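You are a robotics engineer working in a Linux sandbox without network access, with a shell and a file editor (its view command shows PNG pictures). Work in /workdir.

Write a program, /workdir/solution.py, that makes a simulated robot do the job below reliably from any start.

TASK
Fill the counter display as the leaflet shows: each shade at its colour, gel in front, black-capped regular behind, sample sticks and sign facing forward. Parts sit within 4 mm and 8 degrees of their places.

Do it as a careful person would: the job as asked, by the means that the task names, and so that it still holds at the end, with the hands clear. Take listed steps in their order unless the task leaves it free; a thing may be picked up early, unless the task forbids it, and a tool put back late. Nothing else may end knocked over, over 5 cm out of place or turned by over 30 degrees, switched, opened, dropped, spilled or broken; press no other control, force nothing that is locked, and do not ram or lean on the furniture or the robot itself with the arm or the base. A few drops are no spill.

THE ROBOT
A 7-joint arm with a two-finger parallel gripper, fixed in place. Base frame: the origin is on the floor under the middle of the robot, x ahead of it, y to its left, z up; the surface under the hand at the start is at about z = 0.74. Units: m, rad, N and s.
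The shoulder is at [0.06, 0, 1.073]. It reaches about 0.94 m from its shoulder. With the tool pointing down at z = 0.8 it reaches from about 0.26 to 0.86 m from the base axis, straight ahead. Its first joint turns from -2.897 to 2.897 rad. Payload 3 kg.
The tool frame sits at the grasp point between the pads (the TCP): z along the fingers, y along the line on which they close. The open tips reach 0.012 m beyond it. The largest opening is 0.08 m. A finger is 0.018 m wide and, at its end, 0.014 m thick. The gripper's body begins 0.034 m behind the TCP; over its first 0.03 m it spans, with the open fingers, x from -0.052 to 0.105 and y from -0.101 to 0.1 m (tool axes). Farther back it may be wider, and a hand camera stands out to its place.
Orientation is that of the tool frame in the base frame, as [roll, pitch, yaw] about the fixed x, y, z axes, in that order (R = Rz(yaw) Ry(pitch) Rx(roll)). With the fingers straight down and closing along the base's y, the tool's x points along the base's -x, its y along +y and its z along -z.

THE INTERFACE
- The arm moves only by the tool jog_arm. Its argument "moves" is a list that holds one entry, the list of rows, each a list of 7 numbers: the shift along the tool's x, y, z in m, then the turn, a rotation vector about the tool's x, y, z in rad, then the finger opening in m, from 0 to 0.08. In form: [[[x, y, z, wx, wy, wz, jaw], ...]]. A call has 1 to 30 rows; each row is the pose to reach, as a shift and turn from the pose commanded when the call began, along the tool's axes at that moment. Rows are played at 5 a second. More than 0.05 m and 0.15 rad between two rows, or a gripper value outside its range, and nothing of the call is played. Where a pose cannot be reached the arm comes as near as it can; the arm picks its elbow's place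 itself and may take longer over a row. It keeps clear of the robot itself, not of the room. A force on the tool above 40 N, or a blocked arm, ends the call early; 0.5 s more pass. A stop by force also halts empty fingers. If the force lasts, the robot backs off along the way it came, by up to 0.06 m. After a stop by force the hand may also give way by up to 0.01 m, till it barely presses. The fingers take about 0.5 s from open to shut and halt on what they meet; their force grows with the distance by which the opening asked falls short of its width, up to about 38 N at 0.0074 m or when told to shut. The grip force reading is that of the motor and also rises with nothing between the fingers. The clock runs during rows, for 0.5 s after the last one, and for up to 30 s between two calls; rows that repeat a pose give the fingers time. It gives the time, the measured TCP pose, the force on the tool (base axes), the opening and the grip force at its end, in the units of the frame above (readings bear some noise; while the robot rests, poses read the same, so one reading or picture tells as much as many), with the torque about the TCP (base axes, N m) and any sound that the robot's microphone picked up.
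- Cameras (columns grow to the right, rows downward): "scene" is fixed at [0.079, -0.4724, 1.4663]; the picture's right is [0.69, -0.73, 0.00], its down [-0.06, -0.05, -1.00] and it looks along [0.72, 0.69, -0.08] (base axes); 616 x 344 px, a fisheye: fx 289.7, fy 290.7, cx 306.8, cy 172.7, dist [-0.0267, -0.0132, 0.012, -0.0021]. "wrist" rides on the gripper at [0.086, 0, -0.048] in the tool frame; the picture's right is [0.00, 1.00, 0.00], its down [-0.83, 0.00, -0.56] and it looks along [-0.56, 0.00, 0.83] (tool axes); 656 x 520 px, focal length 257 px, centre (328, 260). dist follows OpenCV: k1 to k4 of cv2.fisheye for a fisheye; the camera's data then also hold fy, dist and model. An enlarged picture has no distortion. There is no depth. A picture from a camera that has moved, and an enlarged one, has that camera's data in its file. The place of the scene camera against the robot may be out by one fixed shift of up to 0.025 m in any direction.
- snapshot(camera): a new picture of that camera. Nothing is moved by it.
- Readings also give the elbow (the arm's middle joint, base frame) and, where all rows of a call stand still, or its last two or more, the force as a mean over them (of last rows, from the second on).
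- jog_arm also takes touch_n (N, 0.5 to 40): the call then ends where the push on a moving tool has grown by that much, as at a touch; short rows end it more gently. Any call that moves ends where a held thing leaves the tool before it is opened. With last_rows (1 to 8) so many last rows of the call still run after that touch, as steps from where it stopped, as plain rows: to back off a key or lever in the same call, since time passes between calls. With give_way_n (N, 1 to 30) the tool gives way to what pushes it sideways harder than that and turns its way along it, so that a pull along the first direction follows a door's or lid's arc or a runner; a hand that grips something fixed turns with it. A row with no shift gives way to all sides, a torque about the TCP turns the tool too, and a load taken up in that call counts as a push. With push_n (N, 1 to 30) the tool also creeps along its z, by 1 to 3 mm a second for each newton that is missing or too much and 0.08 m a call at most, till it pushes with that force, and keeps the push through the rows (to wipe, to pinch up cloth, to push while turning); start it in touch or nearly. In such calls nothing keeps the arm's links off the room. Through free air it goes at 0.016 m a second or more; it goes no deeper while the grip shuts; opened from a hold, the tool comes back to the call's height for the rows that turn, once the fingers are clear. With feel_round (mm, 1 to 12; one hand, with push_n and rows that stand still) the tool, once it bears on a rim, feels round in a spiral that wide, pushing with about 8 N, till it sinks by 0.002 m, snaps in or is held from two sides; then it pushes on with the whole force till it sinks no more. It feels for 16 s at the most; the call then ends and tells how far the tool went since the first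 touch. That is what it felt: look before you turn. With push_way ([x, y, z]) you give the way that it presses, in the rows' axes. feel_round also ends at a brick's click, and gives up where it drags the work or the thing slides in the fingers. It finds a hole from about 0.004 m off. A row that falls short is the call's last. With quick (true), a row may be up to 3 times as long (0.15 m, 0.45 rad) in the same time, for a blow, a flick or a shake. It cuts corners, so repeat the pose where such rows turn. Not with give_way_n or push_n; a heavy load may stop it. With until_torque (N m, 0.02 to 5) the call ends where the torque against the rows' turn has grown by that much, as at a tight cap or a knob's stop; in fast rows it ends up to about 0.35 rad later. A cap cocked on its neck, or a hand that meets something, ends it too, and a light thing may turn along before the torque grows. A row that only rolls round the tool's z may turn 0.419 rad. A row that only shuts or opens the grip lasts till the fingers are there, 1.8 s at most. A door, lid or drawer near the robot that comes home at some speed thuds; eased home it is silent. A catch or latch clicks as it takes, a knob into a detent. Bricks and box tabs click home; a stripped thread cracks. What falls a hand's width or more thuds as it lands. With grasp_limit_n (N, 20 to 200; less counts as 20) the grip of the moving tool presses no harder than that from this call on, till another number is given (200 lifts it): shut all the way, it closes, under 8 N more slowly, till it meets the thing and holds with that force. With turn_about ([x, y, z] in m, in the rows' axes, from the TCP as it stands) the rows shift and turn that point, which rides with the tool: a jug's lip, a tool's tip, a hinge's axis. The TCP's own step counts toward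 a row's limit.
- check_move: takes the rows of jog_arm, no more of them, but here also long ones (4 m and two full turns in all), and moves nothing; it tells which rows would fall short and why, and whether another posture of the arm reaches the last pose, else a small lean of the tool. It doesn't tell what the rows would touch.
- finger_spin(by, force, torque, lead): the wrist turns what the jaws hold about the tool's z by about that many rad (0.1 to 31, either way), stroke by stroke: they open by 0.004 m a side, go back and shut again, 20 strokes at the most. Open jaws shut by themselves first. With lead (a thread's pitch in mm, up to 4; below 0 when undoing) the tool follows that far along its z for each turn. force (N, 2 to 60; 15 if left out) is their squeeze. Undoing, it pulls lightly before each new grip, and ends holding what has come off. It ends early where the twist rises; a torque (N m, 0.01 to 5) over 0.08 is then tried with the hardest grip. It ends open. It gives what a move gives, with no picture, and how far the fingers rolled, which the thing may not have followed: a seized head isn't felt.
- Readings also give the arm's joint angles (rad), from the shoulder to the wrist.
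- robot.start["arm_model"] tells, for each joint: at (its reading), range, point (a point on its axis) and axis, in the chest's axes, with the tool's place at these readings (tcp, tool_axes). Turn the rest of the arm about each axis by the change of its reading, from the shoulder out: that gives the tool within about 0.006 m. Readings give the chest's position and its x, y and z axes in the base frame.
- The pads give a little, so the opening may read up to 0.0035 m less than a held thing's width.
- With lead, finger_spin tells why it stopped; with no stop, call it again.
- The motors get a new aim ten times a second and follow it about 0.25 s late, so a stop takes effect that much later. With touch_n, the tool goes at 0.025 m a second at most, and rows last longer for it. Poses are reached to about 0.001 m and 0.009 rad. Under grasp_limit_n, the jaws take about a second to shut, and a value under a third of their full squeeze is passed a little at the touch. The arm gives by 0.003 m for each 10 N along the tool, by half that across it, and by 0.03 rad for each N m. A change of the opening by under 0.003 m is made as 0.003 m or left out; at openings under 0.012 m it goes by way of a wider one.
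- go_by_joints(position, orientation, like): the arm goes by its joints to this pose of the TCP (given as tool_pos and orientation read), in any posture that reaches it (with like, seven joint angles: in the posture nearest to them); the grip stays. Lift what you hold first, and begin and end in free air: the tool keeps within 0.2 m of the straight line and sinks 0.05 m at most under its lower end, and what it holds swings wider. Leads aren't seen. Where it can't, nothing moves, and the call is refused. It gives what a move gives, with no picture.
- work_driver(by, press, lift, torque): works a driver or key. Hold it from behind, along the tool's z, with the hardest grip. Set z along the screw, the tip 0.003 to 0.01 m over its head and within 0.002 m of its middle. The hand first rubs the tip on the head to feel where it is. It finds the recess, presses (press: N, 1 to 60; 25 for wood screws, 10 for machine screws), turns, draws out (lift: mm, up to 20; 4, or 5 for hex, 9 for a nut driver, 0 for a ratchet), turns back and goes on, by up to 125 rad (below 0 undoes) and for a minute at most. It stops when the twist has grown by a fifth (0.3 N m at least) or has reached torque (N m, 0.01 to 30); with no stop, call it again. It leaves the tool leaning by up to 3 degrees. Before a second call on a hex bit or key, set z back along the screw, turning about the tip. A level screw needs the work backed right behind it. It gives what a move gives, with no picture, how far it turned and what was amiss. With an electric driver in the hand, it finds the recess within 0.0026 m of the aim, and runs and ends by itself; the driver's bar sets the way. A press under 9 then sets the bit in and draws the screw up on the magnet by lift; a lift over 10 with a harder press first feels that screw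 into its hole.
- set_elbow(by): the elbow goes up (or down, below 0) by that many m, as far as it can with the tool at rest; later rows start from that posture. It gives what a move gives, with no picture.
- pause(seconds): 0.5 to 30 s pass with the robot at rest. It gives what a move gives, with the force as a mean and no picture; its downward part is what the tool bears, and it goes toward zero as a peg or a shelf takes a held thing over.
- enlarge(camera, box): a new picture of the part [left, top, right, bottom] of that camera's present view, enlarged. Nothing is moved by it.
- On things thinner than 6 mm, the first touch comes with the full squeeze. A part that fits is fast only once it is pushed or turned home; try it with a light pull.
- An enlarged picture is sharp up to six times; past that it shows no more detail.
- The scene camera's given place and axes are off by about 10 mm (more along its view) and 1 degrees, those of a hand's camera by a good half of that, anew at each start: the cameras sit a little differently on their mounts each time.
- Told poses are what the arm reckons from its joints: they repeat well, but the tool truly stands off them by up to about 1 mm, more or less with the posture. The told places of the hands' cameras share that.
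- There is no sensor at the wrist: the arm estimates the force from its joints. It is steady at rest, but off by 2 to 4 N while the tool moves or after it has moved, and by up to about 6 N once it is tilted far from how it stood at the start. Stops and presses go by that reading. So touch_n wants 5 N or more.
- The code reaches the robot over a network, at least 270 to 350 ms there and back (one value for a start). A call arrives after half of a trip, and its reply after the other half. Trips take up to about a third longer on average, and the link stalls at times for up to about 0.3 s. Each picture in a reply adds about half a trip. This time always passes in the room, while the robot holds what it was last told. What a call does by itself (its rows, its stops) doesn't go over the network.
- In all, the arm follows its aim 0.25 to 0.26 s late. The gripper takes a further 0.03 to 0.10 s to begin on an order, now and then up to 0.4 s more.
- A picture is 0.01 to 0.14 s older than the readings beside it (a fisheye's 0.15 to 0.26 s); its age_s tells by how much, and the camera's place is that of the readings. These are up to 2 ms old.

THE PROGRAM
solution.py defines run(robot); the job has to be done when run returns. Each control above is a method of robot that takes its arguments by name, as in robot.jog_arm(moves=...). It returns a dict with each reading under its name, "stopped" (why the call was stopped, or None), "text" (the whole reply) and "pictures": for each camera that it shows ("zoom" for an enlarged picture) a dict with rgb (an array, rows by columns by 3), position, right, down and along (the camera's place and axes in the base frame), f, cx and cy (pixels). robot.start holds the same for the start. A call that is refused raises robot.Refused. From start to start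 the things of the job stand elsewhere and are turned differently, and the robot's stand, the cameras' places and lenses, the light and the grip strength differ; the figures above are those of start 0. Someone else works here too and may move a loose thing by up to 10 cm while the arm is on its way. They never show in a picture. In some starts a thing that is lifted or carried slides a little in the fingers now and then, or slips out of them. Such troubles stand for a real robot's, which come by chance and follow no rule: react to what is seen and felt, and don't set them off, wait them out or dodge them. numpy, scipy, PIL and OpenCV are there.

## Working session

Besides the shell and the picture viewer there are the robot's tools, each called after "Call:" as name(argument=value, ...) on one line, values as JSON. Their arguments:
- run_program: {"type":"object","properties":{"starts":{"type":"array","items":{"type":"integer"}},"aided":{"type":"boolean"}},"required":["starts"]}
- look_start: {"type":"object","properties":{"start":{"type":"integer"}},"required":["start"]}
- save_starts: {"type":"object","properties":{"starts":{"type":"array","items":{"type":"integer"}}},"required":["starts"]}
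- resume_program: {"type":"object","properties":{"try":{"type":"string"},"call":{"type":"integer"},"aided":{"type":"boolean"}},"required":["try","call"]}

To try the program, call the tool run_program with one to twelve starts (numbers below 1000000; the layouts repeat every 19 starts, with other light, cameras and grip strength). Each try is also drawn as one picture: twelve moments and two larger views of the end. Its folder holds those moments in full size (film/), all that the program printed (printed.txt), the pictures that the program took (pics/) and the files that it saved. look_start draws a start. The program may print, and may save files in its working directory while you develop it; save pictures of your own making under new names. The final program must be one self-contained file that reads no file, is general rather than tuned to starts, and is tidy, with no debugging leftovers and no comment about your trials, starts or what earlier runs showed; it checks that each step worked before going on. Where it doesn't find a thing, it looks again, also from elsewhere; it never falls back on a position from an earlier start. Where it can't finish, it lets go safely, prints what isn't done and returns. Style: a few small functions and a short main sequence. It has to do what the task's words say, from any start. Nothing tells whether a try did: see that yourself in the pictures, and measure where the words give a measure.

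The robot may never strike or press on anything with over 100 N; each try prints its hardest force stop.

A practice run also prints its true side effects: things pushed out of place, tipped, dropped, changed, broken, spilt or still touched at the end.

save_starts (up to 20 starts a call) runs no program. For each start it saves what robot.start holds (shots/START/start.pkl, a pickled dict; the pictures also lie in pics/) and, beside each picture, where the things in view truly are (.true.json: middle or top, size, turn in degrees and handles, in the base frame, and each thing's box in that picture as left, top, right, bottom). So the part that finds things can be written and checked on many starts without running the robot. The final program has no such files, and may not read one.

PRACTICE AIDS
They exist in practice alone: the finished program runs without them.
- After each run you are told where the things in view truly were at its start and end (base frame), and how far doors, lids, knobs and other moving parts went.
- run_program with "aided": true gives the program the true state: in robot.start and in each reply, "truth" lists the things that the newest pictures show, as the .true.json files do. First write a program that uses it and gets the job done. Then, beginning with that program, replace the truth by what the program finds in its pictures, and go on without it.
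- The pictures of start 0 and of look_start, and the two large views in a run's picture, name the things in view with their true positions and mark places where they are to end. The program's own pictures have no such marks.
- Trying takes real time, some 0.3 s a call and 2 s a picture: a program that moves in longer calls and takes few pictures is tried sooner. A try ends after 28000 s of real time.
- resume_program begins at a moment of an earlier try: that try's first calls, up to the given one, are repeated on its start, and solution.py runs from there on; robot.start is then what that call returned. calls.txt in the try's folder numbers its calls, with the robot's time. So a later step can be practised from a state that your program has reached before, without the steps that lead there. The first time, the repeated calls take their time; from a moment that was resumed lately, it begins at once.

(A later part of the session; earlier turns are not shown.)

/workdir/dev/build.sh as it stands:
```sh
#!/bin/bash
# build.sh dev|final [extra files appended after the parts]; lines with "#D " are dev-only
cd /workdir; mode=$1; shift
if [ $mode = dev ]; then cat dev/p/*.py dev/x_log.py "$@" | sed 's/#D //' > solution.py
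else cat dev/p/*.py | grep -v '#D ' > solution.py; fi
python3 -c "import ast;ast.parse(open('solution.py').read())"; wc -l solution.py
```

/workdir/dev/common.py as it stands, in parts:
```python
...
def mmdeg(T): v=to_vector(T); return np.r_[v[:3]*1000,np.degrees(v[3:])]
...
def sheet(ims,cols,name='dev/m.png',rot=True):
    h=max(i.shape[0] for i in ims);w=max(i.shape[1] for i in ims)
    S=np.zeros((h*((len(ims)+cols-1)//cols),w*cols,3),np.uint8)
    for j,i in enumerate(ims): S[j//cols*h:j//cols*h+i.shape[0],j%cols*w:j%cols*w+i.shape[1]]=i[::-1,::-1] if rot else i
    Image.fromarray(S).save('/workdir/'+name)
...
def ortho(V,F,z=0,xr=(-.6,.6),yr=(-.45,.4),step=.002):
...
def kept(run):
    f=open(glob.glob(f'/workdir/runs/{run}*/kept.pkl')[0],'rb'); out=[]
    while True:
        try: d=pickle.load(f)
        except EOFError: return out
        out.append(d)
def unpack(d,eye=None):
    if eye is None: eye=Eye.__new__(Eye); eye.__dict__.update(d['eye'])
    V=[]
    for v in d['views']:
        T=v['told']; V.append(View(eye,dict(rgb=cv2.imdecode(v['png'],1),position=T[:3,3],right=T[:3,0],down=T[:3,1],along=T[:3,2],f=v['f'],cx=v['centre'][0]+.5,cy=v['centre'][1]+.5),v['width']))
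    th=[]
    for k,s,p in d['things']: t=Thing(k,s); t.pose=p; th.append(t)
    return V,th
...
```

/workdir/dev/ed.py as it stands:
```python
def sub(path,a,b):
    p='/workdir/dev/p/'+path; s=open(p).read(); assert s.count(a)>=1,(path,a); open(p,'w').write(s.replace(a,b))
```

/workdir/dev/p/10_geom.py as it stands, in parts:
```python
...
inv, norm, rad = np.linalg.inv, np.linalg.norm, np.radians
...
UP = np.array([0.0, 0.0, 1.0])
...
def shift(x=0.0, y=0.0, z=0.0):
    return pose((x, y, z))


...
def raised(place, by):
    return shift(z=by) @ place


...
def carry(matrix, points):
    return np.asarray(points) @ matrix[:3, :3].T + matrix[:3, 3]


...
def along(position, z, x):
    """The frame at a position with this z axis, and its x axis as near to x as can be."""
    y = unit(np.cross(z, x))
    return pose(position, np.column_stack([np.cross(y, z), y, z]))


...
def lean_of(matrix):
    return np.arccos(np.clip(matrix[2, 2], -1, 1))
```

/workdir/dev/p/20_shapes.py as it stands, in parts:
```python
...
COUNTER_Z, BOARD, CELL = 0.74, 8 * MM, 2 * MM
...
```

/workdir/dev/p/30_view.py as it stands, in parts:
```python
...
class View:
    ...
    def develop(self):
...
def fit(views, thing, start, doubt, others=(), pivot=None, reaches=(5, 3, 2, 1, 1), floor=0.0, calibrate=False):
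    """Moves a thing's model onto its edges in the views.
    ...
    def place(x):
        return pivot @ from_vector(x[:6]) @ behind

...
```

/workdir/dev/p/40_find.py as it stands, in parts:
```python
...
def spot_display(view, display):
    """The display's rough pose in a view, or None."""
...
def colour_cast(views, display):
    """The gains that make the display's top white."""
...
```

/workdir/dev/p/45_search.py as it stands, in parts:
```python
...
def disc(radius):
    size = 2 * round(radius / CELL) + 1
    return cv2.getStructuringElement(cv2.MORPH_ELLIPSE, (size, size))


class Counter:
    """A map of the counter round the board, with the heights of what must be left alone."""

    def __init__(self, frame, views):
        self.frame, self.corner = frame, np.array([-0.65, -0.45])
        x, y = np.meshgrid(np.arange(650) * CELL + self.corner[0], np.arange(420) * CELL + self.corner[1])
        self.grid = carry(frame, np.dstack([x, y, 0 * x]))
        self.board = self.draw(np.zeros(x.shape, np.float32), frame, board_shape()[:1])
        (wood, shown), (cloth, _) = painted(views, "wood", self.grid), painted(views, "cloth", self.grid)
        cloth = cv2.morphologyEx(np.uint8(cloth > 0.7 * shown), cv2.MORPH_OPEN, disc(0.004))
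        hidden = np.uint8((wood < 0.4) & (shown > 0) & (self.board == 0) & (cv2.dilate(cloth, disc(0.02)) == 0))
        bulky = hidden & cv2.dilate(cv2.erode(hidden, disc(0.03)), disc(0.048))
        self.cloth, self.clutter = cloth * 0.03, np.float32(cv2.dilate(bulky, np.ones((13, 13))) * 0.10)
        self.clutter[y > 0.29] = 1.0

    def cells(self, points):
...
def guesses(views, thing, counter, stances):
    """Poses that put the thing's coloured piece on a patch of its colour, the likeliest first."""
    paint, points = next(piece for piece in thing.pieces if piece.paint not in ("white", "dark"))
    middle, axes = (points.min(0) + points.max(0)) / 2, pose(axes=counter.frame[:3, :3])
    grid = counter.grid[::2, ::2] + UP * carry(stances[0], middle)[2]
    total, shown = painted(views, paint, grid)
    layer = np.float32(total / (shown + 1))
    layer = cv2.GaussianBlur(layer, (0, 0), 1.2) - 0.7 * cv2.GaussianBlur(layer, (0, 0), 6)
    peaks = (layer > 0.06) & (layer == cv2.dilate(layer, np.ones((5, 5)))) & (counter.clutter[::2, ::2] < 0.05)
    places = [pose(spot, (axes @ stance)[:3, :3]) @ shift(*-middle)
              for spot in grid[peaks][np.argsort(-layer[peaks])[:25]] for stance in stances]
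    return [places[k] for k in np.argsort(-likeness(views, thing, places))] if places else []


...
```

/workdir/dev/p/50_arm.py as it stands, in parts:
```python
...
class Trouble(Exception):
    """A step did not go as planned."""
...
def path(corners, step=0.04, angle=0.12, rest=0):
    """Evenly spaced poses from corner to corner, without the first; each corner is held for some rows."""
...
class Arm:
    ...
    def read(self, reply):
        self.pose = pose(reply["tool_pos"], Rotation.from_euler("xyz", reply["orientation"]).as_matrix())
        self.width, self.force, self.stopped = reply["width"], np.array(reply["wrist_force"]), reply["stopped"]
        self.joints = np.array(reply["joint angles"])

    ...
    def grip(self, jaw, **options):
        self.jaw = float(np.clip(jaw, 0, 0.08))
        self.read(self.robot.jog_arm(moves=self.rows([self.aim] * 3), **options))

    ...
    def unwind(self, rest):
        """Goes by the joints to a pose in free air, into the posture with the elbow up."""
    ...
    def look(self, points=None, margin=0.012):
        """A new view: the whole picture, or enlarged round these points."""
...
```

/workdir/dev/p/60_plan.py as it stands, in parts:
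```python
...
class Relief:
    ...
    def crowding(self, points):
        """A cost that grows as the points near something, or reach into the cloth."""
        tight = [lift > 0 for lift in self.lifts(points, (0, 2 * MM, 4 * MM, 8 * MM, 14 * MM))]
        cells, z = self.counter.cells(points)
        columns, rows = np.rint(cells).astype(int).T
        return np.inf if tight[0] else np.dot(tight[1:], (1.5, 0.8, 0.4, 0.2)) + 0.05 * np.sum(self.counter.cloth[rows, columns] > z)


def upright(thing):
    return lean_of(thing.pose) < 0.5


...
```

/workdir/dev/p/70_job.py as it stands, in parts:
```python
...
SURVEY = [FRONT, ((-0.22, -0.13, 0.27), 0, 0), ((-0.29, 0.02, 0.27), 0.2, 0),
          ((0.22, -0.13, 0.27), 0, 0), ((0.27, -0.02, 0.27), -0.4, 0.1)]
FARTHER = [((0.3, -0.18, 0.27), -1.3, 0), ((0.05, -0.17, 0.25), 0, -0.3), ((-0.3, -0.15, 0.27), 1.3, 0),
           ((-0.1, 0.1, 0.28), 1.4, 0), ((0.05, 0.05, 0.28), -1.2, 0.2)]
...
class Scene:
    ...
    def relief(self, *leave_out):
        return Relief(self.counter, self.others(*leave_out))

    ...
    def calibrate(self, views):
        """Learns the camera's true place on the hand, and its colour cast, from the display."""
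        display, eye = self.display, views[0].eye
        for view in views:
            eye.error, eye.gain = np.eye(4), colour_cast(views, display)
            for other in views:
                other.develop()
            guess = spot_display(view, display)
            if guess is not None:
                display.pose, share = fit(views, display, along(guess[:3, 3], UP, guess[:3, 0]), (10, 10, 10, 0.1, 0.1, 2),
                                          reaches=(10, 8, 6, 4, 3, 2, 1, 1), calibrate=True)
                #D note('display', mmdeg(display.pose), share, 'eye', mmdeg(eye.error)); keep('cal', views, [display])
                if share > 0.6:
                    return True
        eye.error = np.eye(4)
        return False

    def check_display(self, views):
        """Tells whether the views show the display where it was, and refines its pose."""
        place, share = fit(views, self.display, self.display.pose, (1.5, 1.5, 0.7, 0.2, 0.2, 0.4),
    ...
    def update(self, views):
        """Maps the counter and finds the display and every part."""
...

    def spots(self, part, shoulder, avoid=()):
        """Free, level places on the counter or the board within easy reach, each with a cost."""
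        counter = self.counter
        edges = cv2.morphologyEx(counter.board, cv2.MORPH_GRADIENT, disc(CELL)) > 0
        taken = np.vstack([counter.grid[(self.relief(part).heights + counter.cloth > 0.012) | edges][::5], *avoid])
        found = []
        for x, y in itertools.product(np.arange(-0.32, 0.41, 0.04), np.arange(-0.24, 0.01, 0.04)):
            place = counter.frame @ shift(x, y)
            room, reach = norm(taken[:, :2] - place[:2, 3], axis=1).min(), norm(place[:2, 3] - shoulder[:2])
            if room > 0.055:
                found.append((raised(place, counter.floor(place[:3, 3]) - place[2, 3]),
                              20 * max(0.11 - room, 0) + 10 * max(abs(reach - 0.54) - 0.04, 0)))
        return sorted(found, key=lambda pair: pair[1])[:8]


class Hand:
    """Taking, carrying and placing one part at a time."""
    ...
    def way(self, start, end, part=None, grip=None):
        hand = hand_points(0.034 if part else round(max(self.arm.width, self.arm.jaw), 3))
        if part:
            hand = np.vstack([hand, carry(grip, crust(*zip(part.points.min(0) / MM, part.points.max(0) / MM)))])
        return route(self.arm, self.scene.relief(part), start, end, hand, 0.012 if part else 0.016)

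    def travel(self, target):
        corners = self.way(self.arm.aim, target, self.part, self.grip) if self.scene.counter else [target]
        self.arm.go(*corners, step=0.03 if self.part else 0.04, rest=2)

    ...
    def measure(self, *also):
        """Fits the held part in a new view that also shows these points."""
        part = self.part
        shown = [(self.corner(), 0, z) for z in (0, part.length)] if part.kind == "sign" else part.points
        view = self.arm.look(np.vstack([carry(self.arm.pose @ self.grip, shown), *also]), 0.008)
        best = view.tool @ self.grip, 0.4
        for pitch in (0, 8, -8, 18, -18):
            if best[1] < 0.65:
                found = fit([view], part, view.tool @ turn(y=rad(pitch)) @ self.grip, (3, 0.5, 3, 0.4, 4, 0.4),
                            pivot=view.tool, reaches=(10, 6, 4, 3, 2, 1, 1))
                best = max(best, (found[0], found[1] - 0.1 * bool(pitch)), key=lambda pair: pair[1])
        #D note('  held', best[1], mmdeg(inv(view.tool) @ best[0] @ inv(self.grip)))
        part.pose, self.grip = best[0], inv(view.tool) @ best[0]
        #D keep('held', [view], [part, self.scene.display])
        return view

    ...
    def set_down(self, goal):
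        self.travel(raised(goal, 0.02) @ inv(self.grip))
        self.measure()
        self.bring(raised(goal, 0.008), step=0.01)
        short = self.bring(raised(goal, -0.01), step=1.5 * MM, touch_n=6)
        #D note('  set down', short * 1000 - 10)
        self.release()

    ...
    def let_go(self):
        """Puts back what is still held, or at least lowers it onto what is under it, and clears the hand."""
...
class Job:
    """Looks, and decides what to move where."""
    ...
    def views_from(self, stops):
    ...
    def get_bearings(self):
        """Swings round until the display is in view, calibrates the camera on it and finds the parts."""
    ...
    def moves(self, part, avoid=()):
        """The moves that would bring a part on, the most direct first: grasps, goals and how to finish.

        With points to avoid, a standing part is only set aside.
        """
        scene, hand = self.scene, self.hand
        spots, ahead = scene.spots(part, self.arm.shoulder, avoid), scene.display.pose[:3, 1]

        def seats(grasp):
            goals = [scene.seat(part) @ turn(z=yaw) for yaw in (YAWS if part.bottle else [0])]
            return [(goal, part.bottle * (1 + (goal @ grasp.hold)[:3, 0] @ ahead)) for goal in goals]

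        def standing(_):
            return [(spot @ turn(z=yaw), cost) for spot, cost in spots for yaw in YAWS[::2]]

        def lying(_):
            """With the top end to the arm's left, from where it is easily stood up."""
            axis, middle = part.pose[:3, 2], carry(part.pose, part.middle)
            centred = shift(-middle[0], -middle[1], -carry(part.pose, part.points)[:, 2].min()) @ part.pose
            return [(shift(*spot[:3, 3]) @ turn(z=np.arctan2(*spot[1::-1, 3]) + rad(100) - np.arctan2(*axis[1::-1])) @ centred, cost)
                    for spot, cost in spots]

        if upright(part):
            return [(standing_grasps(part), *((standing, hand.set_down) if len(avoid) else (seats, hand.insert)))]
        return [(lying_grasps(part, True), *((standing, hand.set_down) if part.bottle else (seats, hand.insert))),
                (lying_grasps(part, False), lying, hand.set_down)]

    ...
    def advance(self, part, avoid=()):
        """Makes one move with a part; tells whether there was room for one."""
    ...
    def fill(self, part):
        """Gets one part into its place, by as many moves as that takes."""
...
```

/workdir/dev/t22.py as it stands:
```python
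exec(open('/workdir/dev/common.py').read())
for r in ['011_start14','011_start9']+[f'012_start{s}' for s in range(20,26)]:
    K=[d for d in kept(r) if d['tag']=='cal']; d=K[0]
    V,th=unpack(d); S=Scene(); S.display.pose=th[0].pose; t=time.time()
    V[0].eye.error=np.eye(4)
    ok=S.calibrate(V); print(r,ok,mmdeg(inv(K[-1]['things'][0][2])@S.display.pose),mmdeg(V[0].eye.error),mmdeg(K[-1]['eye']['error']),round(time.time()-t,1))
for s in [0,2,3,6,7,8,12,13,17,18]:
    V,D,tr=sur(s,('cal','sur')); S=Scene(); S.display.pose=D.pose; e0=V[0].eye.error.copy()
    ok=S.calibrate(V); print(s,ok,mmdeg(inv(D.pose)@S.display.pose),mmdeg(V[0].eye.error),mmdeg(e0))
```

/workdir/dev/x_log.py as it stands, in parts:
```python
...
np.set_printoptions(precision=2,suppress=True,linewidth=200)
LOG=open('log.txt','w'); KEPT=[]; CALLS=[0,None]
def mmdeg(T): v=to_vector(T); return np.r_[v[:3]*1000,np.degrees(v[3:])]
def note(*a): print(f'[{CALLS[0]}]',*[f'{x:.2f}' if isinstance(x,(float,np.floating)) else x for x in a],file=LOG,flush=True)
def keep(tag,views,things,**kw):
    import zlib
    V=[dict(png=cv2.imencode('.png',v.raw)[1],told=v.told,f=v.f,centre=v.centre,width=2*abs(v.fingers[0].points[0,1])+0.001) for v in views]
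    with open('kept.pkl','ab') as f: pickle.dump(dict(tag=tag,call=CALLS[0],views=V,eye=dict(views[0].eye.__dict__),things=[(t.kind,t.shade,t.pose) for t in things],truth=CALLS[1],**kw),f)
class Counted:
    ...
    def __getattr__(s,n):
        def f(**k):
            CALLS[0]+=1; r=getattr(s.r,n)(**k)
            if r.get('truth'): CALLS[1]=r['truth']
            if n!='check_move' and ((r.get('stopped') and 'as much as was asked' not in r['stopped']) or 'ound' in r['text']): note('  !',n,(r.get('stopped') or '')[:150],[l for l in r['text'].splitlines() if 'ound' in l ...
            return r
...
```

View /workdir/dev/m.png

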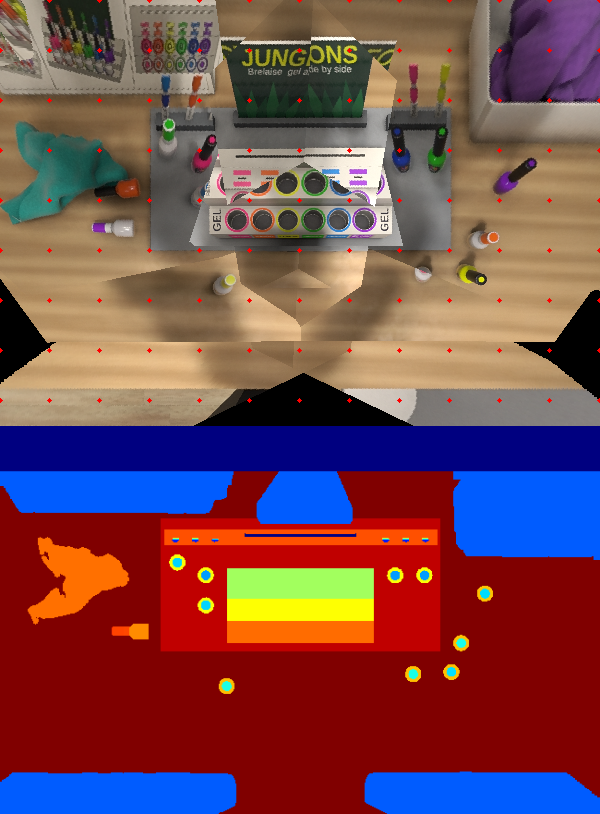

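```bash
cd /workdir/dev; cat > /tmp/e2.py <<'E'
exec(open('/workdir/dev/ed.py').read())
sub('45_search.py','''        self.cloth, self.clutter = cloth * 0.03, np.float32(cv2.dilate(bulky, np.ones((13, 13))) * 0.10)
        self.clutter[y > 0.29] = 1.0
''','''        tall = np.where(y > -0.2, 0.1, 0.013)  # farther to the front, the wood only ends at the counter's edge
        self.clutter = np.float32(np.where(y > 0.29, 1, cv2.erode(bulky, disc(0.014)) * tall))
        self.fringe = np.maximum(cv2.dilate(bulky, np.ones((13, 13))) * tall, cloth * 0.03) + (y > 0.29)
''')
sub('45_search.py','''"""A map of the counter round the board, with the heights of what must be left alone."""''',
'''"""A map of the counter: the heights of the clutter, and of the fringe (its margin, and cloth) that is best avoided."""''')
sub('45_search.py','counter.clutter[::2, ::2] < 0.05','counter.fringe[::2, ::2] < 0.05')
sub('60_plan.py','self.counter.cloth[rows, columns]','self.counter.fringe[rows, columns]')
sub('60_plan.py','or reach into the cloth','or reach into the fringe')
sub('70_job.py','''(self.relief(part).heights + counter.cloth > 0.012)''','''(self.relief().heights + counter.fringe > 0.012)''')
sub('70_job.py','def spots(self, part, shoulder, avoid=()):','def spots(self, shoulder, avoid=()):')
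sub('70_job.py','scene.spots(part, self.arm.shoulder, avoid)','scene.spots(self.arm.shoulder, avoid)')
sub('70_job.py','for pitch in (0, 8, -8, 18, -18):','for pitch in (0,) if part.kind == "sign" else (0, 8, -8, 18, -18):')
sub('70_job.py','''        self.travel(raised(goal, 0.02) @ inv(self.grip))
        self.measure()
''','''        self.travel(raised(goal, 0.02) @ inv(self.grip))
        if lean_of(goal) < 0.5:
            self.measure()
''')
sub('70_job.py','''        display, eye = self.display, views[0].eye
        for view in views:
            eye.error, eye.gain = np.eye(4), colour_cast(views, display)
            for other in views:
                other.develop()
            guess = spot_display(view, display)
            if guess is not None:
                display.pose, share = fit(views, display, along(guess[:3, 3], UP, guess[:3, 0]), (10, 10, 10, 0.1, 0.1, 2),
                                          reaches=(10, 8, 6, 4, 3, 2, 1, 1), calibrate=True)
                #D note('display', mmdeg(display.pose), share, 'eye', mmdeg(eye.error)); keep('cal', views, [display])
                if share > 0.6:
                    return True
        eye.error = np.eye(4)
        return False
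''','''        display, eye = self.display, views[0].eye
        eye.error = np.eye(4)
        sights = [(view.told[:3, :3], place) for view in views[:4] if (place := spot_display(view, display)) is not None]
        if len(sights) < 2:
            return False
        # Each view puts the display off by the camera's shift, turned as the camera was.
        terms = np.vstack([np.c_[np.eye(3)[:, :2], -axes] for axes, _ in sights])
        x = np.linalg.lstsq(terms, np.ravel([place[:3, 3] - COUNTER_Z * UP for _, place in sights]), rcond=0.05)[0]
        eye.error, display.pose = shift(*x[2:]), along((*x[:2], COUNTER_Z), UP, sights[0][1][:3, 0])
        eye.gain = colour_cast(views, display)
        for view in views:
            view.develop()
        display.pose, share = fit(views, display, display.pose, (10, 10, 6, 0.1, 0.1, 2),
                                  reaches=(10, 8, 6, 4, 3, 2, 1, 1), calibrate=True)
        #D note('display', mmdeg(display.pose), share, 'eye', mmdeg(eye.error), 'from', x[2:] * 1000); keep('cal', views, [display])
        return share > 0.6
''')
E
python /tmp/e2.py; sed -i 's/rcond=0.05/rcond=None/' p/70_job.py; python t22.py | cut -c1-150
```

```text
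011_start14 True [-0.    0.05  0.03  0.07  0.    0.  ] [ 3.05 -0.62  2.14 -0.05  0.3  -0.07] [ 3.06 -0.59  2.15 -0.05  0.3  -0.07] 3.5
011_start9 True [-0.09  0.02 -0.06  0.01  0.13  0.04] [ 6.26 -4.24 -4.17  0.02  0.72  0.63] [ 6.25 -4.14 -4.19  0.03  0.72  0.63] 3.5
012_start20 True [-0.01  0.02  0.    0.02  0.02  0.  ] [-4.73  3.91  6.36  0.26  0.34  0.18] [-4.73  3.93  6.37  0.27  0.34  0.18] 3.5
012_start21 True [-0.04  0.01 -0.02  0.01  0.06  0.02] [-3.52 -5.13  6.31  0.26  0.14  0.3 ] [-3.52 -5.1   6.31  0.26  0.14  0.3 ] 3.3
012_start22 True [ 0.    0.01  0.    0.02 -0.01 -0.  ] [ 5.1  -1.22 -0.87  0.17 -0.31  0.27] [ 5.1  -1.21 -0.87  0.18 -0.31  0.27] 3.5
012_start23 True [ 0.04 -0.01 -0.02  0.   -0.02 -0.01] [ 3.31 -5.21  9.91  0.5  -0.18  0.12] [ 2.95 -5.18  9.94  0.52 -0.14  0.15] 3.3
012_start24 True [-0.    0.02  0.03  0.03  0.01  0.  ] [-1.59  3.41  8.9  -0.66  0.25  0.27] [-1.59  3.4   8.92 -0.66  0.25  0.27] 3.4
012_start25 True [ 0.01  0.02  0.02  0.03 -0.02 -0.01] [-0.33 -1.47 -3.23  0.15 -0.3  -0.09] [-0.32 -1.48 -3.21  0.15 -0.31 -0.09] 3.4
0 True [-0.05  0.02  0.04  0.03  0.02 -0.07] [ 2.06 -0.2  -2.95 -0.69  0.12 -0.24] [ 1.97 -0.31 -2.95 -0.71  0.15 -0.3 ]
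2 True [-0.22 -0.04  0.19 -0.08  0.15 -0.45] [-2.76  7.25 -8.26  0.53 -0.23 -0.33] [-3.56  6.5  -7.97  0.4   0.01 -0.73]
3 True [-0.08 -0.02  0.02 -0.05  0.08 -0.04] [ 1.72  5.36 -5.59  0.52  0.47 -0.17] [ 2.03  5.2  -5.6   0.48  0.41 -0.27]
6 True [ 0.09  0.01  0.06  0.02 -0.07  0.08] [ 5.34 -1.17 -8.27 -0.33 -0.08  0.11] [ 5.26 -1.36 -8.25 -0.37 -0.07  0.23]
7 True [ 0.16 -0.06  0.19 -0.11 -0.12  0.2 ] [ 0.19 -7.78  3.53  0.56 -0.45 -0.39] [ 0.26 -8.35  3.72  0.46 -0.49 -0.17]
8 True [ 0.14 -0.02  0.11 -0.02 -0.09  0.19] [-4.4   2.63  1.13 -0.33 -0.26  0.29] [-4.19  2.33  1.15 -0.38 -0.34  0.48]
12 True [-0.05  0.01 -0.07  0.04  0.   -0.09] [-0.05 -1.55  0.36  0.38 -0.46  0.31] [-0.28 -1.31  0.37  0.43 -0.4   0.25]
13 True [-0.1   0.01  0.08  0.02  0.09 -0.07] [-2.43  2.57  2.41  0.22  0.86 -0.17] [-2.33  2.36  2.37  0.17  0.86 -0.28]
17 True [ 0.11  0.02  0.1   0.03 -0.09  0.07] [-0.91  2.19 -2.24 -0.04 -0.08 -0.12] [-1.19  1.9  -2.27 -0.1  -0.04  0.02]
18 True [ 0.11 -0.04  0.18 -0.07 -0.06  0.22] [-0.59  3.91  6.04  0.23  0.37 -0.01] [-0.24  3.35  6.18  0.13  0.26  0.18]
```

```bash
cd /workdir/dev; python - <<'E'
s=open('x_log.py').read()
s=s.replace("CALLS=[0,None]","CALLS=[0,{}]").replace("if r.get('truth'): CALLS[1]=r['truth']","CALLS[1].update({t['name']:t for t in r.get('truth') or []})")
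open('x_log.py','w').write(s)
E
cat > x_drop.py <<'E'


_travel=Hand.travel; DROP={}; RNG=[None]
def travel(self,target):
    if self.part is None or self.part.name not in DROP: return _travel(self,target)
    arm=self.arm; lo,hi=DROP.pop(self.part.name)
    poses=path([arm.aim,*self.way(arm.aim,target,self.part,self.grip)],0.03,0.12,2)
    k=int(np.clip(RNG[0].uniform(lo,hi)*len(poses),2,len(poses)-2))
    if k>26:
        arm.read(arm.robot.jog_arm(moves=arm.rows(poses[:k-20]))); arm.aim=poses[k-21]; poses=poses[k-20:]; k=20
    rows=arm.rows(poses[:k+2]+[poses[k+1]]*2)
    for r in rows[0][k-1:]: r[6]=arm.width+0.008
    arm.read(arm.robot.jog_arm(moves=rows)); arm.aim=arm.pose; arm.grip(0)
    note('INJECTED DROP',self.part.name,k,len(poses),mmdeg(inv(self.scene.counter.frame)@poses[k-1]@self.grip))
    raise Trouble('the arm was stopped (injected)')
Hand.travel=travel
def truth_of(part):
    key=f'{part.shade} '+{'stick':'sample','gel':'gel','regular':'regular'}[part.kind]
    return next((t for n,t in CALLS[1].items() if all(w in n for w in key.split())),None)
E
cat > x_drop1.py <<'E'
def run(robot):
    RNG[0]=np.random.default_rng(int(abs(robot.start['tool_pos'][1])*1e5))
    job=Job(Counted(robot)); sc=job.scene
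    if not job.get_bearings(): return
    job.fill(sc.parts[0])
    for part in sc.parts[1:7]+[p for p in sc.parts[7:] if p.pose is not None and upright(p) and p.shade!='purple'][1::3]:
        DROP[part.name]=(0.08,0.95)
        try: job.advance(part)
        except Trouble as t: note('TROUBLE',t); job.hand.let_go()
    job.unwind(); V=job.views_from(SURVEY+FARTHER); sc.update(V)
    for part in sc.parts[1:7]:
        t=truth_of(part); note(part.name,t)
        if t:
            c=np.array(t['centre']); L=carry(inv(sc.counter.frame),c)
            job.views_from([((L[0],min(L[1],0.1),0.25),0,0.2)])
            keep('close',[job.arm.look(c+np.array([[.05,.05,0],[-.05,-.05,0],[.05,-.05,0],[-.05,.05,0]]))],[part])
E
./build.sh dev dev/x_drop.py dev/x_drop1.py
```

```text
1253 solution.py
```

Call:
run_program(starts=[26,29,31,34], aided=true)

```text
start 26: the program ran to its end; ended at 388 s after 163 calls; force stops 0; side effects: none; picture: runs/013_start26/film.png
truly, at the start (base frame, m): stepped counter display middle [0.541, 0.413, 0.774], turned -45.0 degrees; pink gel tester middle [0.686, 0.269, 0.787], turned -45.0 degrees; pink regular tester middle [0.442, 0.605, 0.79], turned -45.0 degrees; pink sample stick middle [0.803, 0.353, 0.798], turned -45.0 degrees; orange gel tester middle [0.673, 0.061, 0.755], turned 37.0 degrees; orange regular tester middle [0.333, 0.53, 0.79], turned 17.0 degrees; orange sample stick middle [0.48, 0.675, 0.798], turned -45.0 degrees; yellow gel tester middle [0.292, 0.402, 0.779], turned -101.0 degrees; yellow regular tester middle [0.737, 0.1, 0.782], turned 21.0 degrees; yellow sample stick middle [0.833, 0.322, 0.798], turned -45.0 degrees; green gel tester middle [0.397, 0.649, 0.787], turned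 -79.0 degrees; green regular tester middle [0.776, 0.27, 0.79], turned -62.0 degrees; green sample stick middle [0.511, 0.645, 0.798], turned -45.0 degrees; blue gel tester middle [0.396, 0.559, 0.787], turned -62.0 degrees; blue regular tester middle [0.732, 0.315, 0.79], turned -28.0 degrees; blue sample stick middle [0.45, 0.706, 0.798], turned -45.0 degrees
truly, at the end (base frame, m): stepped counter display middle [0.541, 0.413, 0.774], turned -45.0 degrees; pink gel tester middle [0.686, 0.269, 0.787], turned -45.0 degrees; pink regular tester middle [0.442, 0.605, 0.79], turned -45.0 degrees; pink sample stick middle [0.773, 0.306, 0.757], turned -33.0 degrees; orange gel tester middle [0.673, 0.061, 0.755], turned 37.0 degrees; orange regular tester middle [0.334, 0.531, 0.79], turned 16.0 degrees; orange sample stick middle [0.526, 0.492, 0.849], turned -42.0 degrees; yellow gel tester middle [0.292, 0.402, 0.779], turned -101.0 degrees; yellow regular tester middle [0.737, 0.1, 0.782], turned 21.0 degrees; yellow sample stick middle [0.833, 0.322, 0.798], turned -45.0 degrees; green gel tester middle [0.31, 0.479, 0.757], turned -79.0 degrees; green regular tester middle [0.776, 0.27, 0.79], turned -62.0 degrees; green sample stick middle [0.484, 0.328, 0.761], turned -50.0 degrees; blue gel tester middle [0.396, 0.559, 0.787], turned -62.0 degrees; blue regular tester middle [0.6, 0.228, 0.761], turned 121.0 degrees; blue sample stick middle [0.307, 0.555, 0.75], turned -45.0 degrees

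start 29: the program ran to its end; ended at 405 s after 170 calls; force stops 0; side effects: none; picture: runs/013_start29/film.png
truly, at the start (base frame, m): stepped counter display middle [0.541, 0.413, 0.774], turned -45.0 degrees; pink gel tester middle [0.588, 0.179, 0.779], turned -3.0 degrees; pink regular tester middle [0.442, 0.605, 0.79], turned -45.0 degrees; pink sample stick middle [0.803, 0.353, 0.798], turned -45.0 degrees; orange gel tester middle [0.587, 0.089, 0.779], turned -112.0 degrees; orange regular tester middle [0.331, 0.496, 0.79], turned -104.0 degrees; yellow gel tester middle [0.302, 0.411, 0.779], turned 97.0 degrees; yellow regular tester middle [0.802, 0.144, 0.782], turned -156.0 degrees; yellow sample stick middle [0.833, 0.322, 0.798], turned -45.0 degrees; green regular tester middle [0.799, 0.262, 0.79], turned -166.0 degrees; blue gel tester middle [0.396, 0.559, 0.787], turned -62.0 degrees; blue regular tester middle [0.732, 0.315, 0.79], turned -28.0 degrees; purple gel tester middle [0.269, 0.561, 0.787], turned 105.0 degrees; purple regular tester middle [0.682, 0.255, 0.79], turned -113.0 degrees; purple sample stick middle [0.772, 0.383, 0.798], turned -45.0 degrees; green header sign middle [0.648, 0.521, 0.818], turned -45.0 degrees
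truly, at the end (base frame, m): stepped counter display middle [0.541, 0.413, 0.774], turned -45.0 degrees; pink gel tester middle [0.588, 0.179, 0.779], turned -3.0 degrees; pink regular tester middle [0.442, 0.605, 0.79], turned -45.0 degrees; pink sample stick middle [0.498, 0.521, 0.849], turned -54.0 degrees; orange gel tester middle [0.587, 0.089, 0.779], turned -112.0 degrees; orange regular tester middle [0.466, 0.434, 0.794], turned 110.0 degrees; orange sample stick middle [0.383, 0.433, 0.762], turned -41.0 degrees; yellow gel tester middle [0.356, 0.32, 0.755], turned -18.0 degrees; yellow regular tester middle [0.802, 0.144, 0.782], turned -156.0 degrees; yellow sample stick middle [0.331, 0.252, 0.742], turned 138.0 degrees; green gel tester middle [0.397, 0.649, 0.787], turned -79.0 degrees; green regular tester middle [0.799, 0.262, 0.79], turned -166.0 degrees; green sample stick middle [0.51, 0.644, 0.798], turned -45.0 degrees; blue gel tester middle [0.396, 0.559, 0.787], turned -62.0 degrees; blue regular tester middle [0.699, 0.325, 0.79], turned -44.0 degrees; blue sample stick middle [0.292, 0.611, 0.746], turned -99.0 degrees

start 31: the program ran to its end; ended at 386 s after 164 calls; force stops 0; side effects: none; picture: runs/013_start31/film.png
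truly, at the start (base frame, m): stepped counter display middle [0.378, -0.505, 0.774], turned -135.0 degrees; pink gel tester middle [0.233, -0.651, 0.787], turned -135.0 degrees; pink regular tester middle [0.569, -0.407, 0.79], turned -135.0 degrees; pink sample stick middle [0.317, -0.767, 0.798], turned -135.0 degrees; orange gel tester middle [0.01, -0.585, 0.779], turned -92.0 degrees; orange regular tester middle [0.585, -0.337, 0.79], turned 129.0 degrees; orange sample stick middle [0.64, -0.445, 0.798], turned -135.0 degrees; yellow gel tester middle [0.362, -0.272, 0.779], turned 115.0 degrees; yellow regular tester middle [0.073, -0.573, 0.756], turned 46.0 degrees; yellow sample stick middle [0.287, -0.798, 0.798], turned -135.0 degrees; green gel tester middle [0.644, -0.354, 0.787], turned -52.0 degrees; green regular tester middle [0.186, -0.78, 0.782], turned 27.0 degrees; green sample stick middle [0.609, -0.475, 0.798], turned -135.0 degrees; blue gel tester middle [0.515, -0.335, 0.787], turned 142.0 degrees; blue regular tester middle [0.279, -0.697, 0.79], turned -118.0 degrees; blue sample stick middle [0.67, -0.415, 0.798], turned -135.0 degrees
truly, at the end (base frame, m): stepped counter display middle [0.378, -0.505, 0.774], turned -135.0 degrees; pink gel tester middle [0.34, -0.559, 0.807], turned -175.0 degrees; pink regular tester middle [0.571, -0.408, 0.79], turned -135.0 degrees; pink sample stick middle [0.13, -0.582, 0.746], turned -134.0 degrees; orange gel tester middle [0.01, -0.585, 0.779], turned -92.0 degrees; orange regular tester middle [0.608, -0.267, 0.755], turned 156.0 degrees; orange sample stick middle [0.455, -0.348, 0.75], turned -133.0 degrees; yellow gel tester middle [0.362, -0.272, 0.779], turned 115.0 degrees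; yellow regular tester middle [0.073, -0.573, 0.756], turned 46.0 degrees; yellow sample stick middle [0.315, -0.398, 0.757], turned -119.0 degrees; green gel tester middle [0.5, -0.362, 0.764], turned 56.0 degrees; green regular tester middle [0.186, -0.78, 0.782], turned 27.0 degrees; green sample stick middle [0.285, -0.458, 0.762], turned -122.0 degrees; blue gel tester middle [0.515, -0.335, 0.787], turned 142.0 degrees; blue regular tester middle [0.279, -0.697, 0.79], turned -118.0 degrees; blue sample stick middle [0.516, -0.292, 0.754], turned 114.0 degrees

start 34: the program ran to its end; ended at 423 s after 189 calls; force stops 0; side effects: none; picture: runs/013_start34/film.png
truly, at the start (base frame, m): stepped counter display middle [0.625, -0.14, 0.774], turned -90.0 degrees; pink gel tester middle [0.413, -0.332, 0.779], turned 111.0 degrees; pink regular tester middle [0.69, 0.065, 0.79], turned -90.0 degrees; pink sample stick middle [0.767, -0.368, 0.798], turned -90.0 degrees; orange gel tester middle [0.638, -0.485, 0.779], turned -174.0 degrees; orange regular tester middle [0.625, 0.128, 0.79], turned -56.0 degrees; orange sample stick middle [0.767, 0.088, 0.798], turned -90.0 degrees; yellow gel tester middle [0.56, 0.065, 0.787], turned -124.0 degrees; yellow regular tester middle [0.441, -0.437, 0.782], turned 147.0 degrees; yellow sample stick middle [0.767, -0.411, 0.798], turned -90.0 degrees; green gel tester middle [0.69, 0.128, 0.787], turned -124.0 degrees; green regular tester middle [0.69, -0.408, 0.79], turned -107.0 degrees; green sample stick middle [0.767, 0.045, 0.798], turned -90.0 degrees; blue gel tester middle [0.625, 0.065, 0.787], turned -107.0 degrees; blue regular tester middle [0.69, -0.345, 0.79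], turned -73.0 degrees; blue sample stick middle [0.767, 0.131, 0.798], turned -90.0 degrees
truly, at the end (base frame, m): stepped counter display middle [0.624, -0.14, 0.774], turned -90.0 degrees; pink gel tester middle [0.413, -0.332, 0.779], turned 111.0 degrees; pink regular tester middle [0.69, 0.065, 0.79], turned -90.0 degrees; pink sample stick middle [0.572, -0.361, 0.75], turned -105.0 degrees; orange gel tester middle [0.638, -0.485, 0.779], turned -174.0 degrees; orange regular tester middle [0.612, -0.137, 0.799], turned 85.0 degrees; orange sample stick middle [0.49, -0.064, 0.747], turned 81.0 degrees; yellow gel tester middle [0.56, 0.04, 0.787], turned -134.0 degrees; yellow regular tester middle [0.441, -0.437, 0.782], turned 147.0 degrees; yellow sample stick middle [0.563, -0.11, 0.772], turned 158.0 degrees; green gel tester middle [0.69, 0.128, 0.787], turned -124.0 degrees; green regular tester middle [0.69, -0.408, 0.79], turned -107.0 degrees; green sample stick middle [0.478, -0.192, 0.742], turned 62.0 degrees; blue gel tester middle [0.625, 0.065, 0.787], turned -107.0 degrees; blue regular tester middle [0.62, -0.185, 0.808], turned 179.0 degrees; blue sample stick middle [0.766, 0.131, 0.798], turned -90.0 degrees
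```

```bash
cd /workdir/dev; cat > t27.py <<'E'
exec(open('/workdir/dev/common.py').read())
ims=[]
for r in sys.argv[1:]:
    K=kept(r); d=[d for d in K if d['tag']=='survey'][-1]; V,th=unpack(d); F=th[0].pose
    ims.append(ortho(V[:5],F,z=0.01,xr=(-.45,.45),yr=(-.3,.22),step=.001))
sheet(ims,2,rot=False)
E
python t27.py 013_start26 013_start29 013_start31 013_start34; grep -h "INJ" ../runs/013*/log.txt | cut -c1-80 | sed 's/INJECTED DROP//' | head -40
```

```text
[45]  pink stick 7 34 [228.3  116.34 113.85   2.65  -0.02  -0.13]
[55]  orange stick 24 28 [-65.93  32.62 113.94   0.03   0.06   0.  
[65]  yellow stick 4 32 [270.64 144.79 115.01   2.77   0.08   0.11]
[75]  green stick 21 29 [ 22.07   0.04 115.07   0.03   0.06   0.  ]
[85]  blue stick 14 34 [-242.66    4.2   115.4     2.7     0.08   -
[95]  purple stick 2 25 [185.17 144.62  61.55   2.87  -0.    -0.07]
[105]  orange regular 2 23 [-229.32  -64.83   54.07   -0.1    -0.08
[115]  blue regular 10 26 [204.47  -0.23  99.45  -0.17   0.05  -0.0
[125]  green gel 12 24 [-109.77   -0.43  115.44    0.03   -0.01  -4
[46]  pink stick 20 24 [-110.05   32.47  113.79    0.07   -0.01   -
[56]  orange stick 17 28 [-120.24    1.66  113.92    1.09    0.07  
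[67]  yellow stick 20 31 [ -22.05 -123.85  104.09    0.07   -0.01  
[79]  green stick 2 29 [-185.07  143.42   56.4     2.42    0.07    
[89]  blue stick 11 34 [-270.97    5.14  100.83    3.31   -0.02   -
[99]  purple stick 18 25 [109.95   0.1  104.06   0.07  -0.01  -0.04
[109]  orange regular 19 23 [-66.06  -7.57 100.27   0.07   0.04 -75
[119]  blue regular 9 23 [167.01  45.19 100.38   0.02  -0.06 -20.42
[129]  yellow gel 15 23 [-48.57 -76.65 100.06   0.08   0.03 -61.39]
[45]  pink stick 13 44 [228.35 -58.71 104.3    2.55  -0.11   0.05]
[55]  orange stick 16 28 [-147.01    2.29  104.16    1.48   -0.06  
[65]  yellow stick 24 32 [-22.22   0.15 100.12   0.09  -0.01   0.01
[75]  green stick 21 29 [ 21.78   0.14 104.16   0.09  -0.01   0.01]
[85]  blue stick 15 34 [-214.59    3.63  104.31    2.34   -0.02    
[96]  purple stick 20 28 [109.78 -45.67 104.15   0.09  -0.01   0.01
[106]  orange regular 5 23 [-265.44   27.6    99.12    0.09   -0.05
[116]  pink gel 11 23 [ 61.55 -25.02  99.09   0.1   -0.03 -34.09]
[126]  green gel 10 25 [-189.34   36.18  104.25    0.03   -0.02  -1
[70]  pink stick 11 34 [227.66   4.13 116.43   2.7   -0.11   0.03]
[80]  orange stick 19 28 [-66.36  -0.21 115.41  -0.09  -0.07  -0.04
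[90]  yellow stick 22 32 [  6.93   0.3  115.5    0.23  -0.07  -0.03
[100]  green stick 26 29 [ 21.64  32.7  115.41  -0.09  -0.07  -0.04
[110]  blue stick 4 34 [-271.13  144.38  115.44    3.59   -0.04   -
[120]  purple stick 11 25 [184.66   5.74 104.86   3.71  -0.09   0.0
[130]  orange regular 17 23 [-66.38  -7.38 100.18  -0.03  -0.12 -75
[141]  blue regular 20 23 [  65.66   -7.39   81.24    0.02   -0.14 
[151]  yellow gel 8 23 [-171.92  -62.71   99.77   -0.09   -0.12  -1
```

View /workdir/dev/m.png

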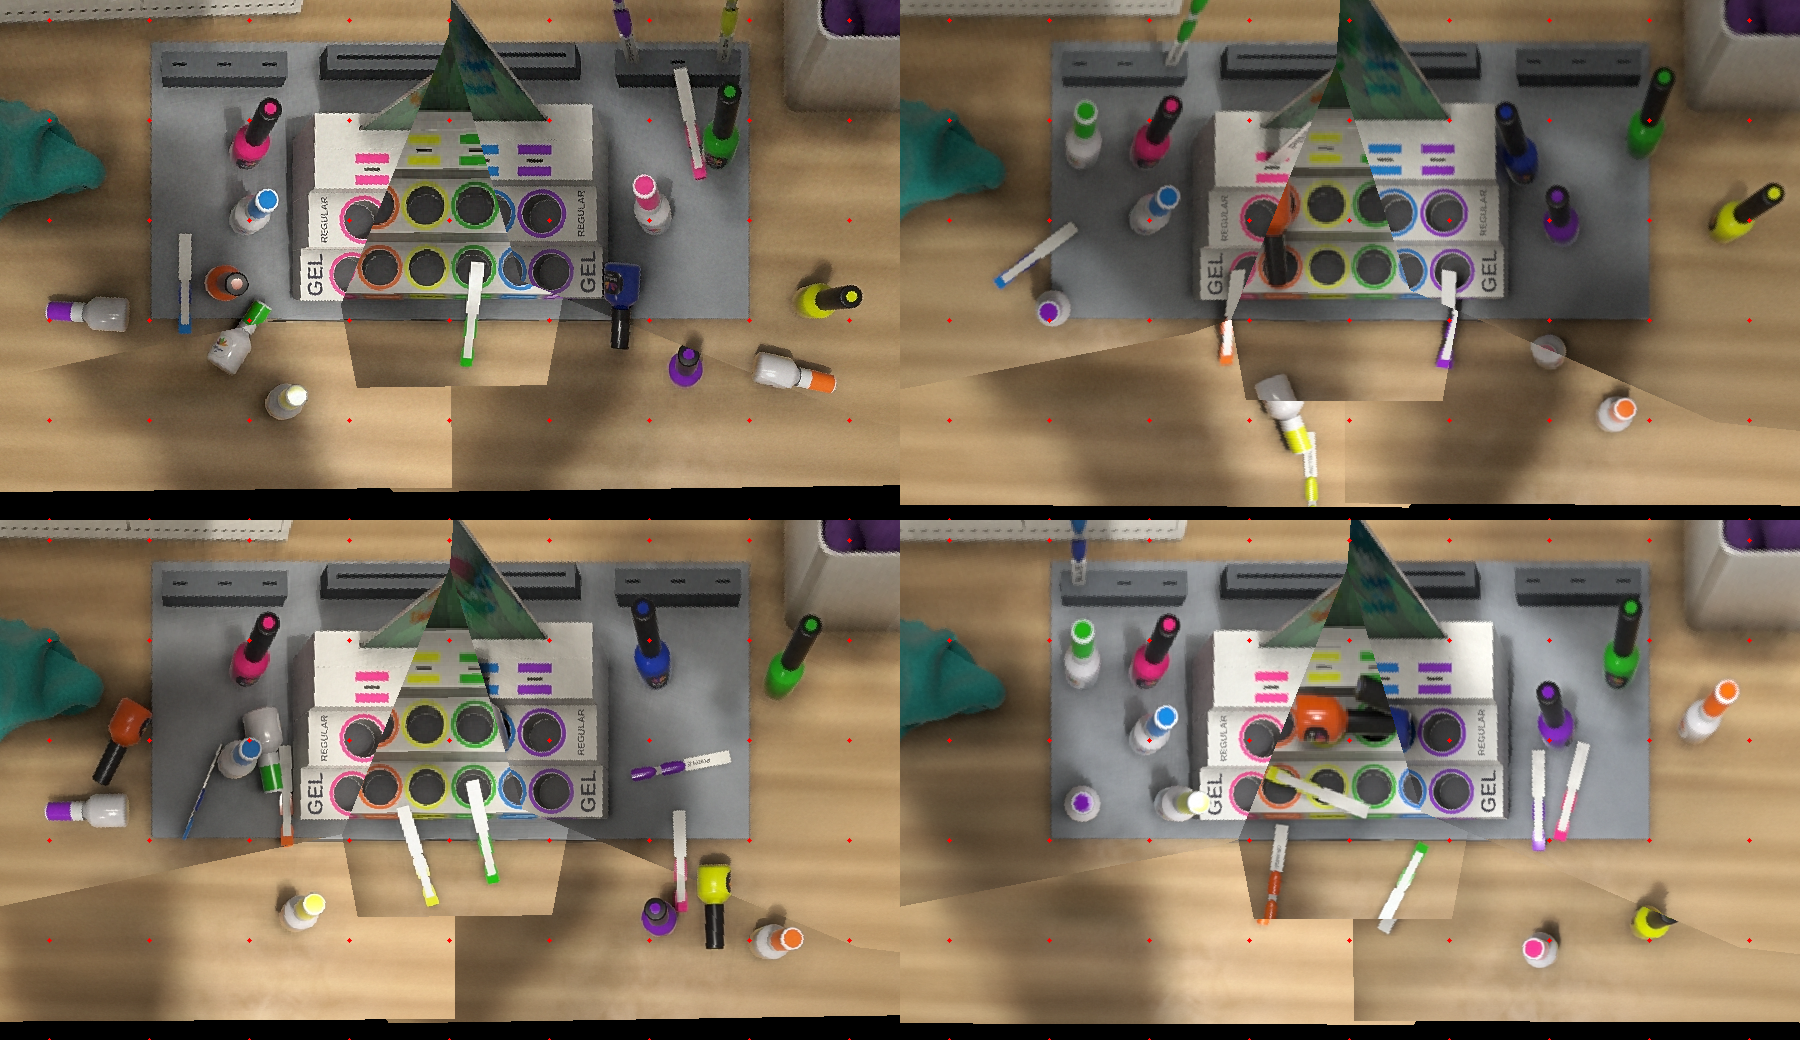

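```bash
cd /workdir/dev; cat > t28.py <<'E'
exec(open('/workdir/dev/common.py').read())
ims=[]
for r in sys.argv[1:]:
    for d in kept(r):
        if d['tag']=='close':
            V,th=unpack(d); ims.append(cv2.resize(V[0].raw,None,fx=.6,fy=.6,interpolation=cv2.INTER_AREA))
sheet(ims[:15],5)
E
python t28.py 013_start26 013_start29 013_start31; grep -h "stick {" ../runs/013*/log.txt | sed "s/'name'.*'centre'//; s/'box.*//" | cut -c1-150
```

```text
[148] pink stick {: [0.773, 0.306, 0.757], 'size': [0.012, 0.004, 0.1], 'yaw': -33.0, 'tilt': 98, 'foot_top_z': [0.748, 0.767]}
[151] orange stick {: [0.526, 0.492, 0.849], 'size': [0.012, 0.004, 0.1], 'yaw': -42.0, 'tilt': 14, 'foot_top_z': [0.8, 0.898]}
[154] yellow stick {: [0.833, 0.322, 0.798], 'size': [0.012, 0.004, 0.1], 'yaw': -45.0, 'tilt': 3, 'foot_top_z': [0.748, 0.848]}
[157] green stick {: [0.484, 0.328, 0.761], 'size': [0.012, 0.004, 0.1], 'yaw': -50.0, 'tilt': 112, 'foot_top_z': [0.74, 0.782]}
[160] blue stick {: [0.307, 0.555, 0.75], 'size': [0.012, 0.004, 0.1], 'yaw': -45.0, 'tilt': 90, 'foot_top_z': [0.748, 0.752]}
[152] pink stick {: [0.498, 0.521, 0.849], 'size': [0.012, 0.004, 0.1], 'yaw': -54.0, 'tilt': 13, 'foot_top_z': [0.8, 0.899]}
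[155] orange stick {: [0.383, 0.433, 0.762], 'size': [0.012, 0.004, 0.1], 'yaw': -41.0, 'tilt': 113, 'foot_top_z': [0.74, 0.784]}
[158] yellow stick {: [0.331, 0.252, 0.742], 'size': [0.012, 0.004, 0.1], 'yaw': 138.0, 'tilt': 90, 'foot_top_z': [0.74, 0.744]}
[161] green stick {: [0.51, 0.644, 0.798], 'size': [0.012, 0.004, 0.1], 'yaw': -45.0, 'tilt': 3, 'foot_top_z': [0.748, 0.848]}
[164] blue stick {: [0.292, 0.611, 0.746], 'size': [0.012, 0.004, 0.1], 'yaw': -99.0, 'tilt': 94, 'foot_top_z': [0.74, 0.753]}
[167] purple stick {: [0.541, 0.269, 0.761], 'size': [0.012, 0.004, 0.1], 'yaw': -55.0, 'tilt': 112, 'foot_top_z': [0.74, 0.782]}
[149] pink stick {: [0.13, -0.582, 0.746], 'size': [0.012, 0.004, 0.1], 'yaw': -134.0, 'tilt': 95, 'foot_top_z': [0.74, 0.752]}
[152] orange stick {: [0.455, -0.348, 0.75], 'size': [0.012, 0.004, 0.1], 'yaw': -133.0, 'tilt': 90, 'foot_top_z': [0.748, 0.752]}
[155] yellow stick {: [0.315, -0.398, 0.757], 'size': [0.012, 0.004, 0.1], 'yaw': -119.0, 'tilt': 107, 'foot_top_z': [0.74, 0.774]}
[158] green stick {: [0.285, -0.458, 0.762], 'size': [0.012, 0.004, 0.1], 'yaw': -122.0, 'tilt': 112, 'foot_top_z': [0.74, 0.783]}
[161] blue stick {: [0.516, -0.292, 0.754], 'size': [0.012, 0.004, 0.1], 'yaw': 114.0, 'tilt': 90, 'foot_top_z': [0.748, 0.76]}
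[174] pink stick {: [0.572, -0.361, 0.75], 'size': [0.012, 0.004, 0.1], 'yaw': -105.0, 'tilt': 90, 'foot_top_z': [0.748, 0.752]}
[177] orange stick {: [0.49, -0.064, 0.747], 'size': [0.012, 0.004, 0.1], 'yaw': 81.0, 'tilt': 95, 'foot_top_z': [0.74, 0.754]}
[180] yellow stick {: [0.563, -0.11, 0.772], 'size': [0.012, 0.004, 0.1], 'yaw': 158.0, 'tilt': 88, 'foot_top_z': [0.768, 0.776]}
[183] green stick {: [0.478, -0.192, 0.742], 'size': [0.012, 0.004, 0.1], 'yaw': 62.0, 'tilt': 90, 'foot_top_z': [0.74, 0.744]}
[186] blue stick {: [0.766, 0.131, 0.798], 'size': [0.012, 0.004, 0.1], 'yaw': -90.0, 'tilt': 4, 'foot_top_z': [0.748, 0.848]}
```

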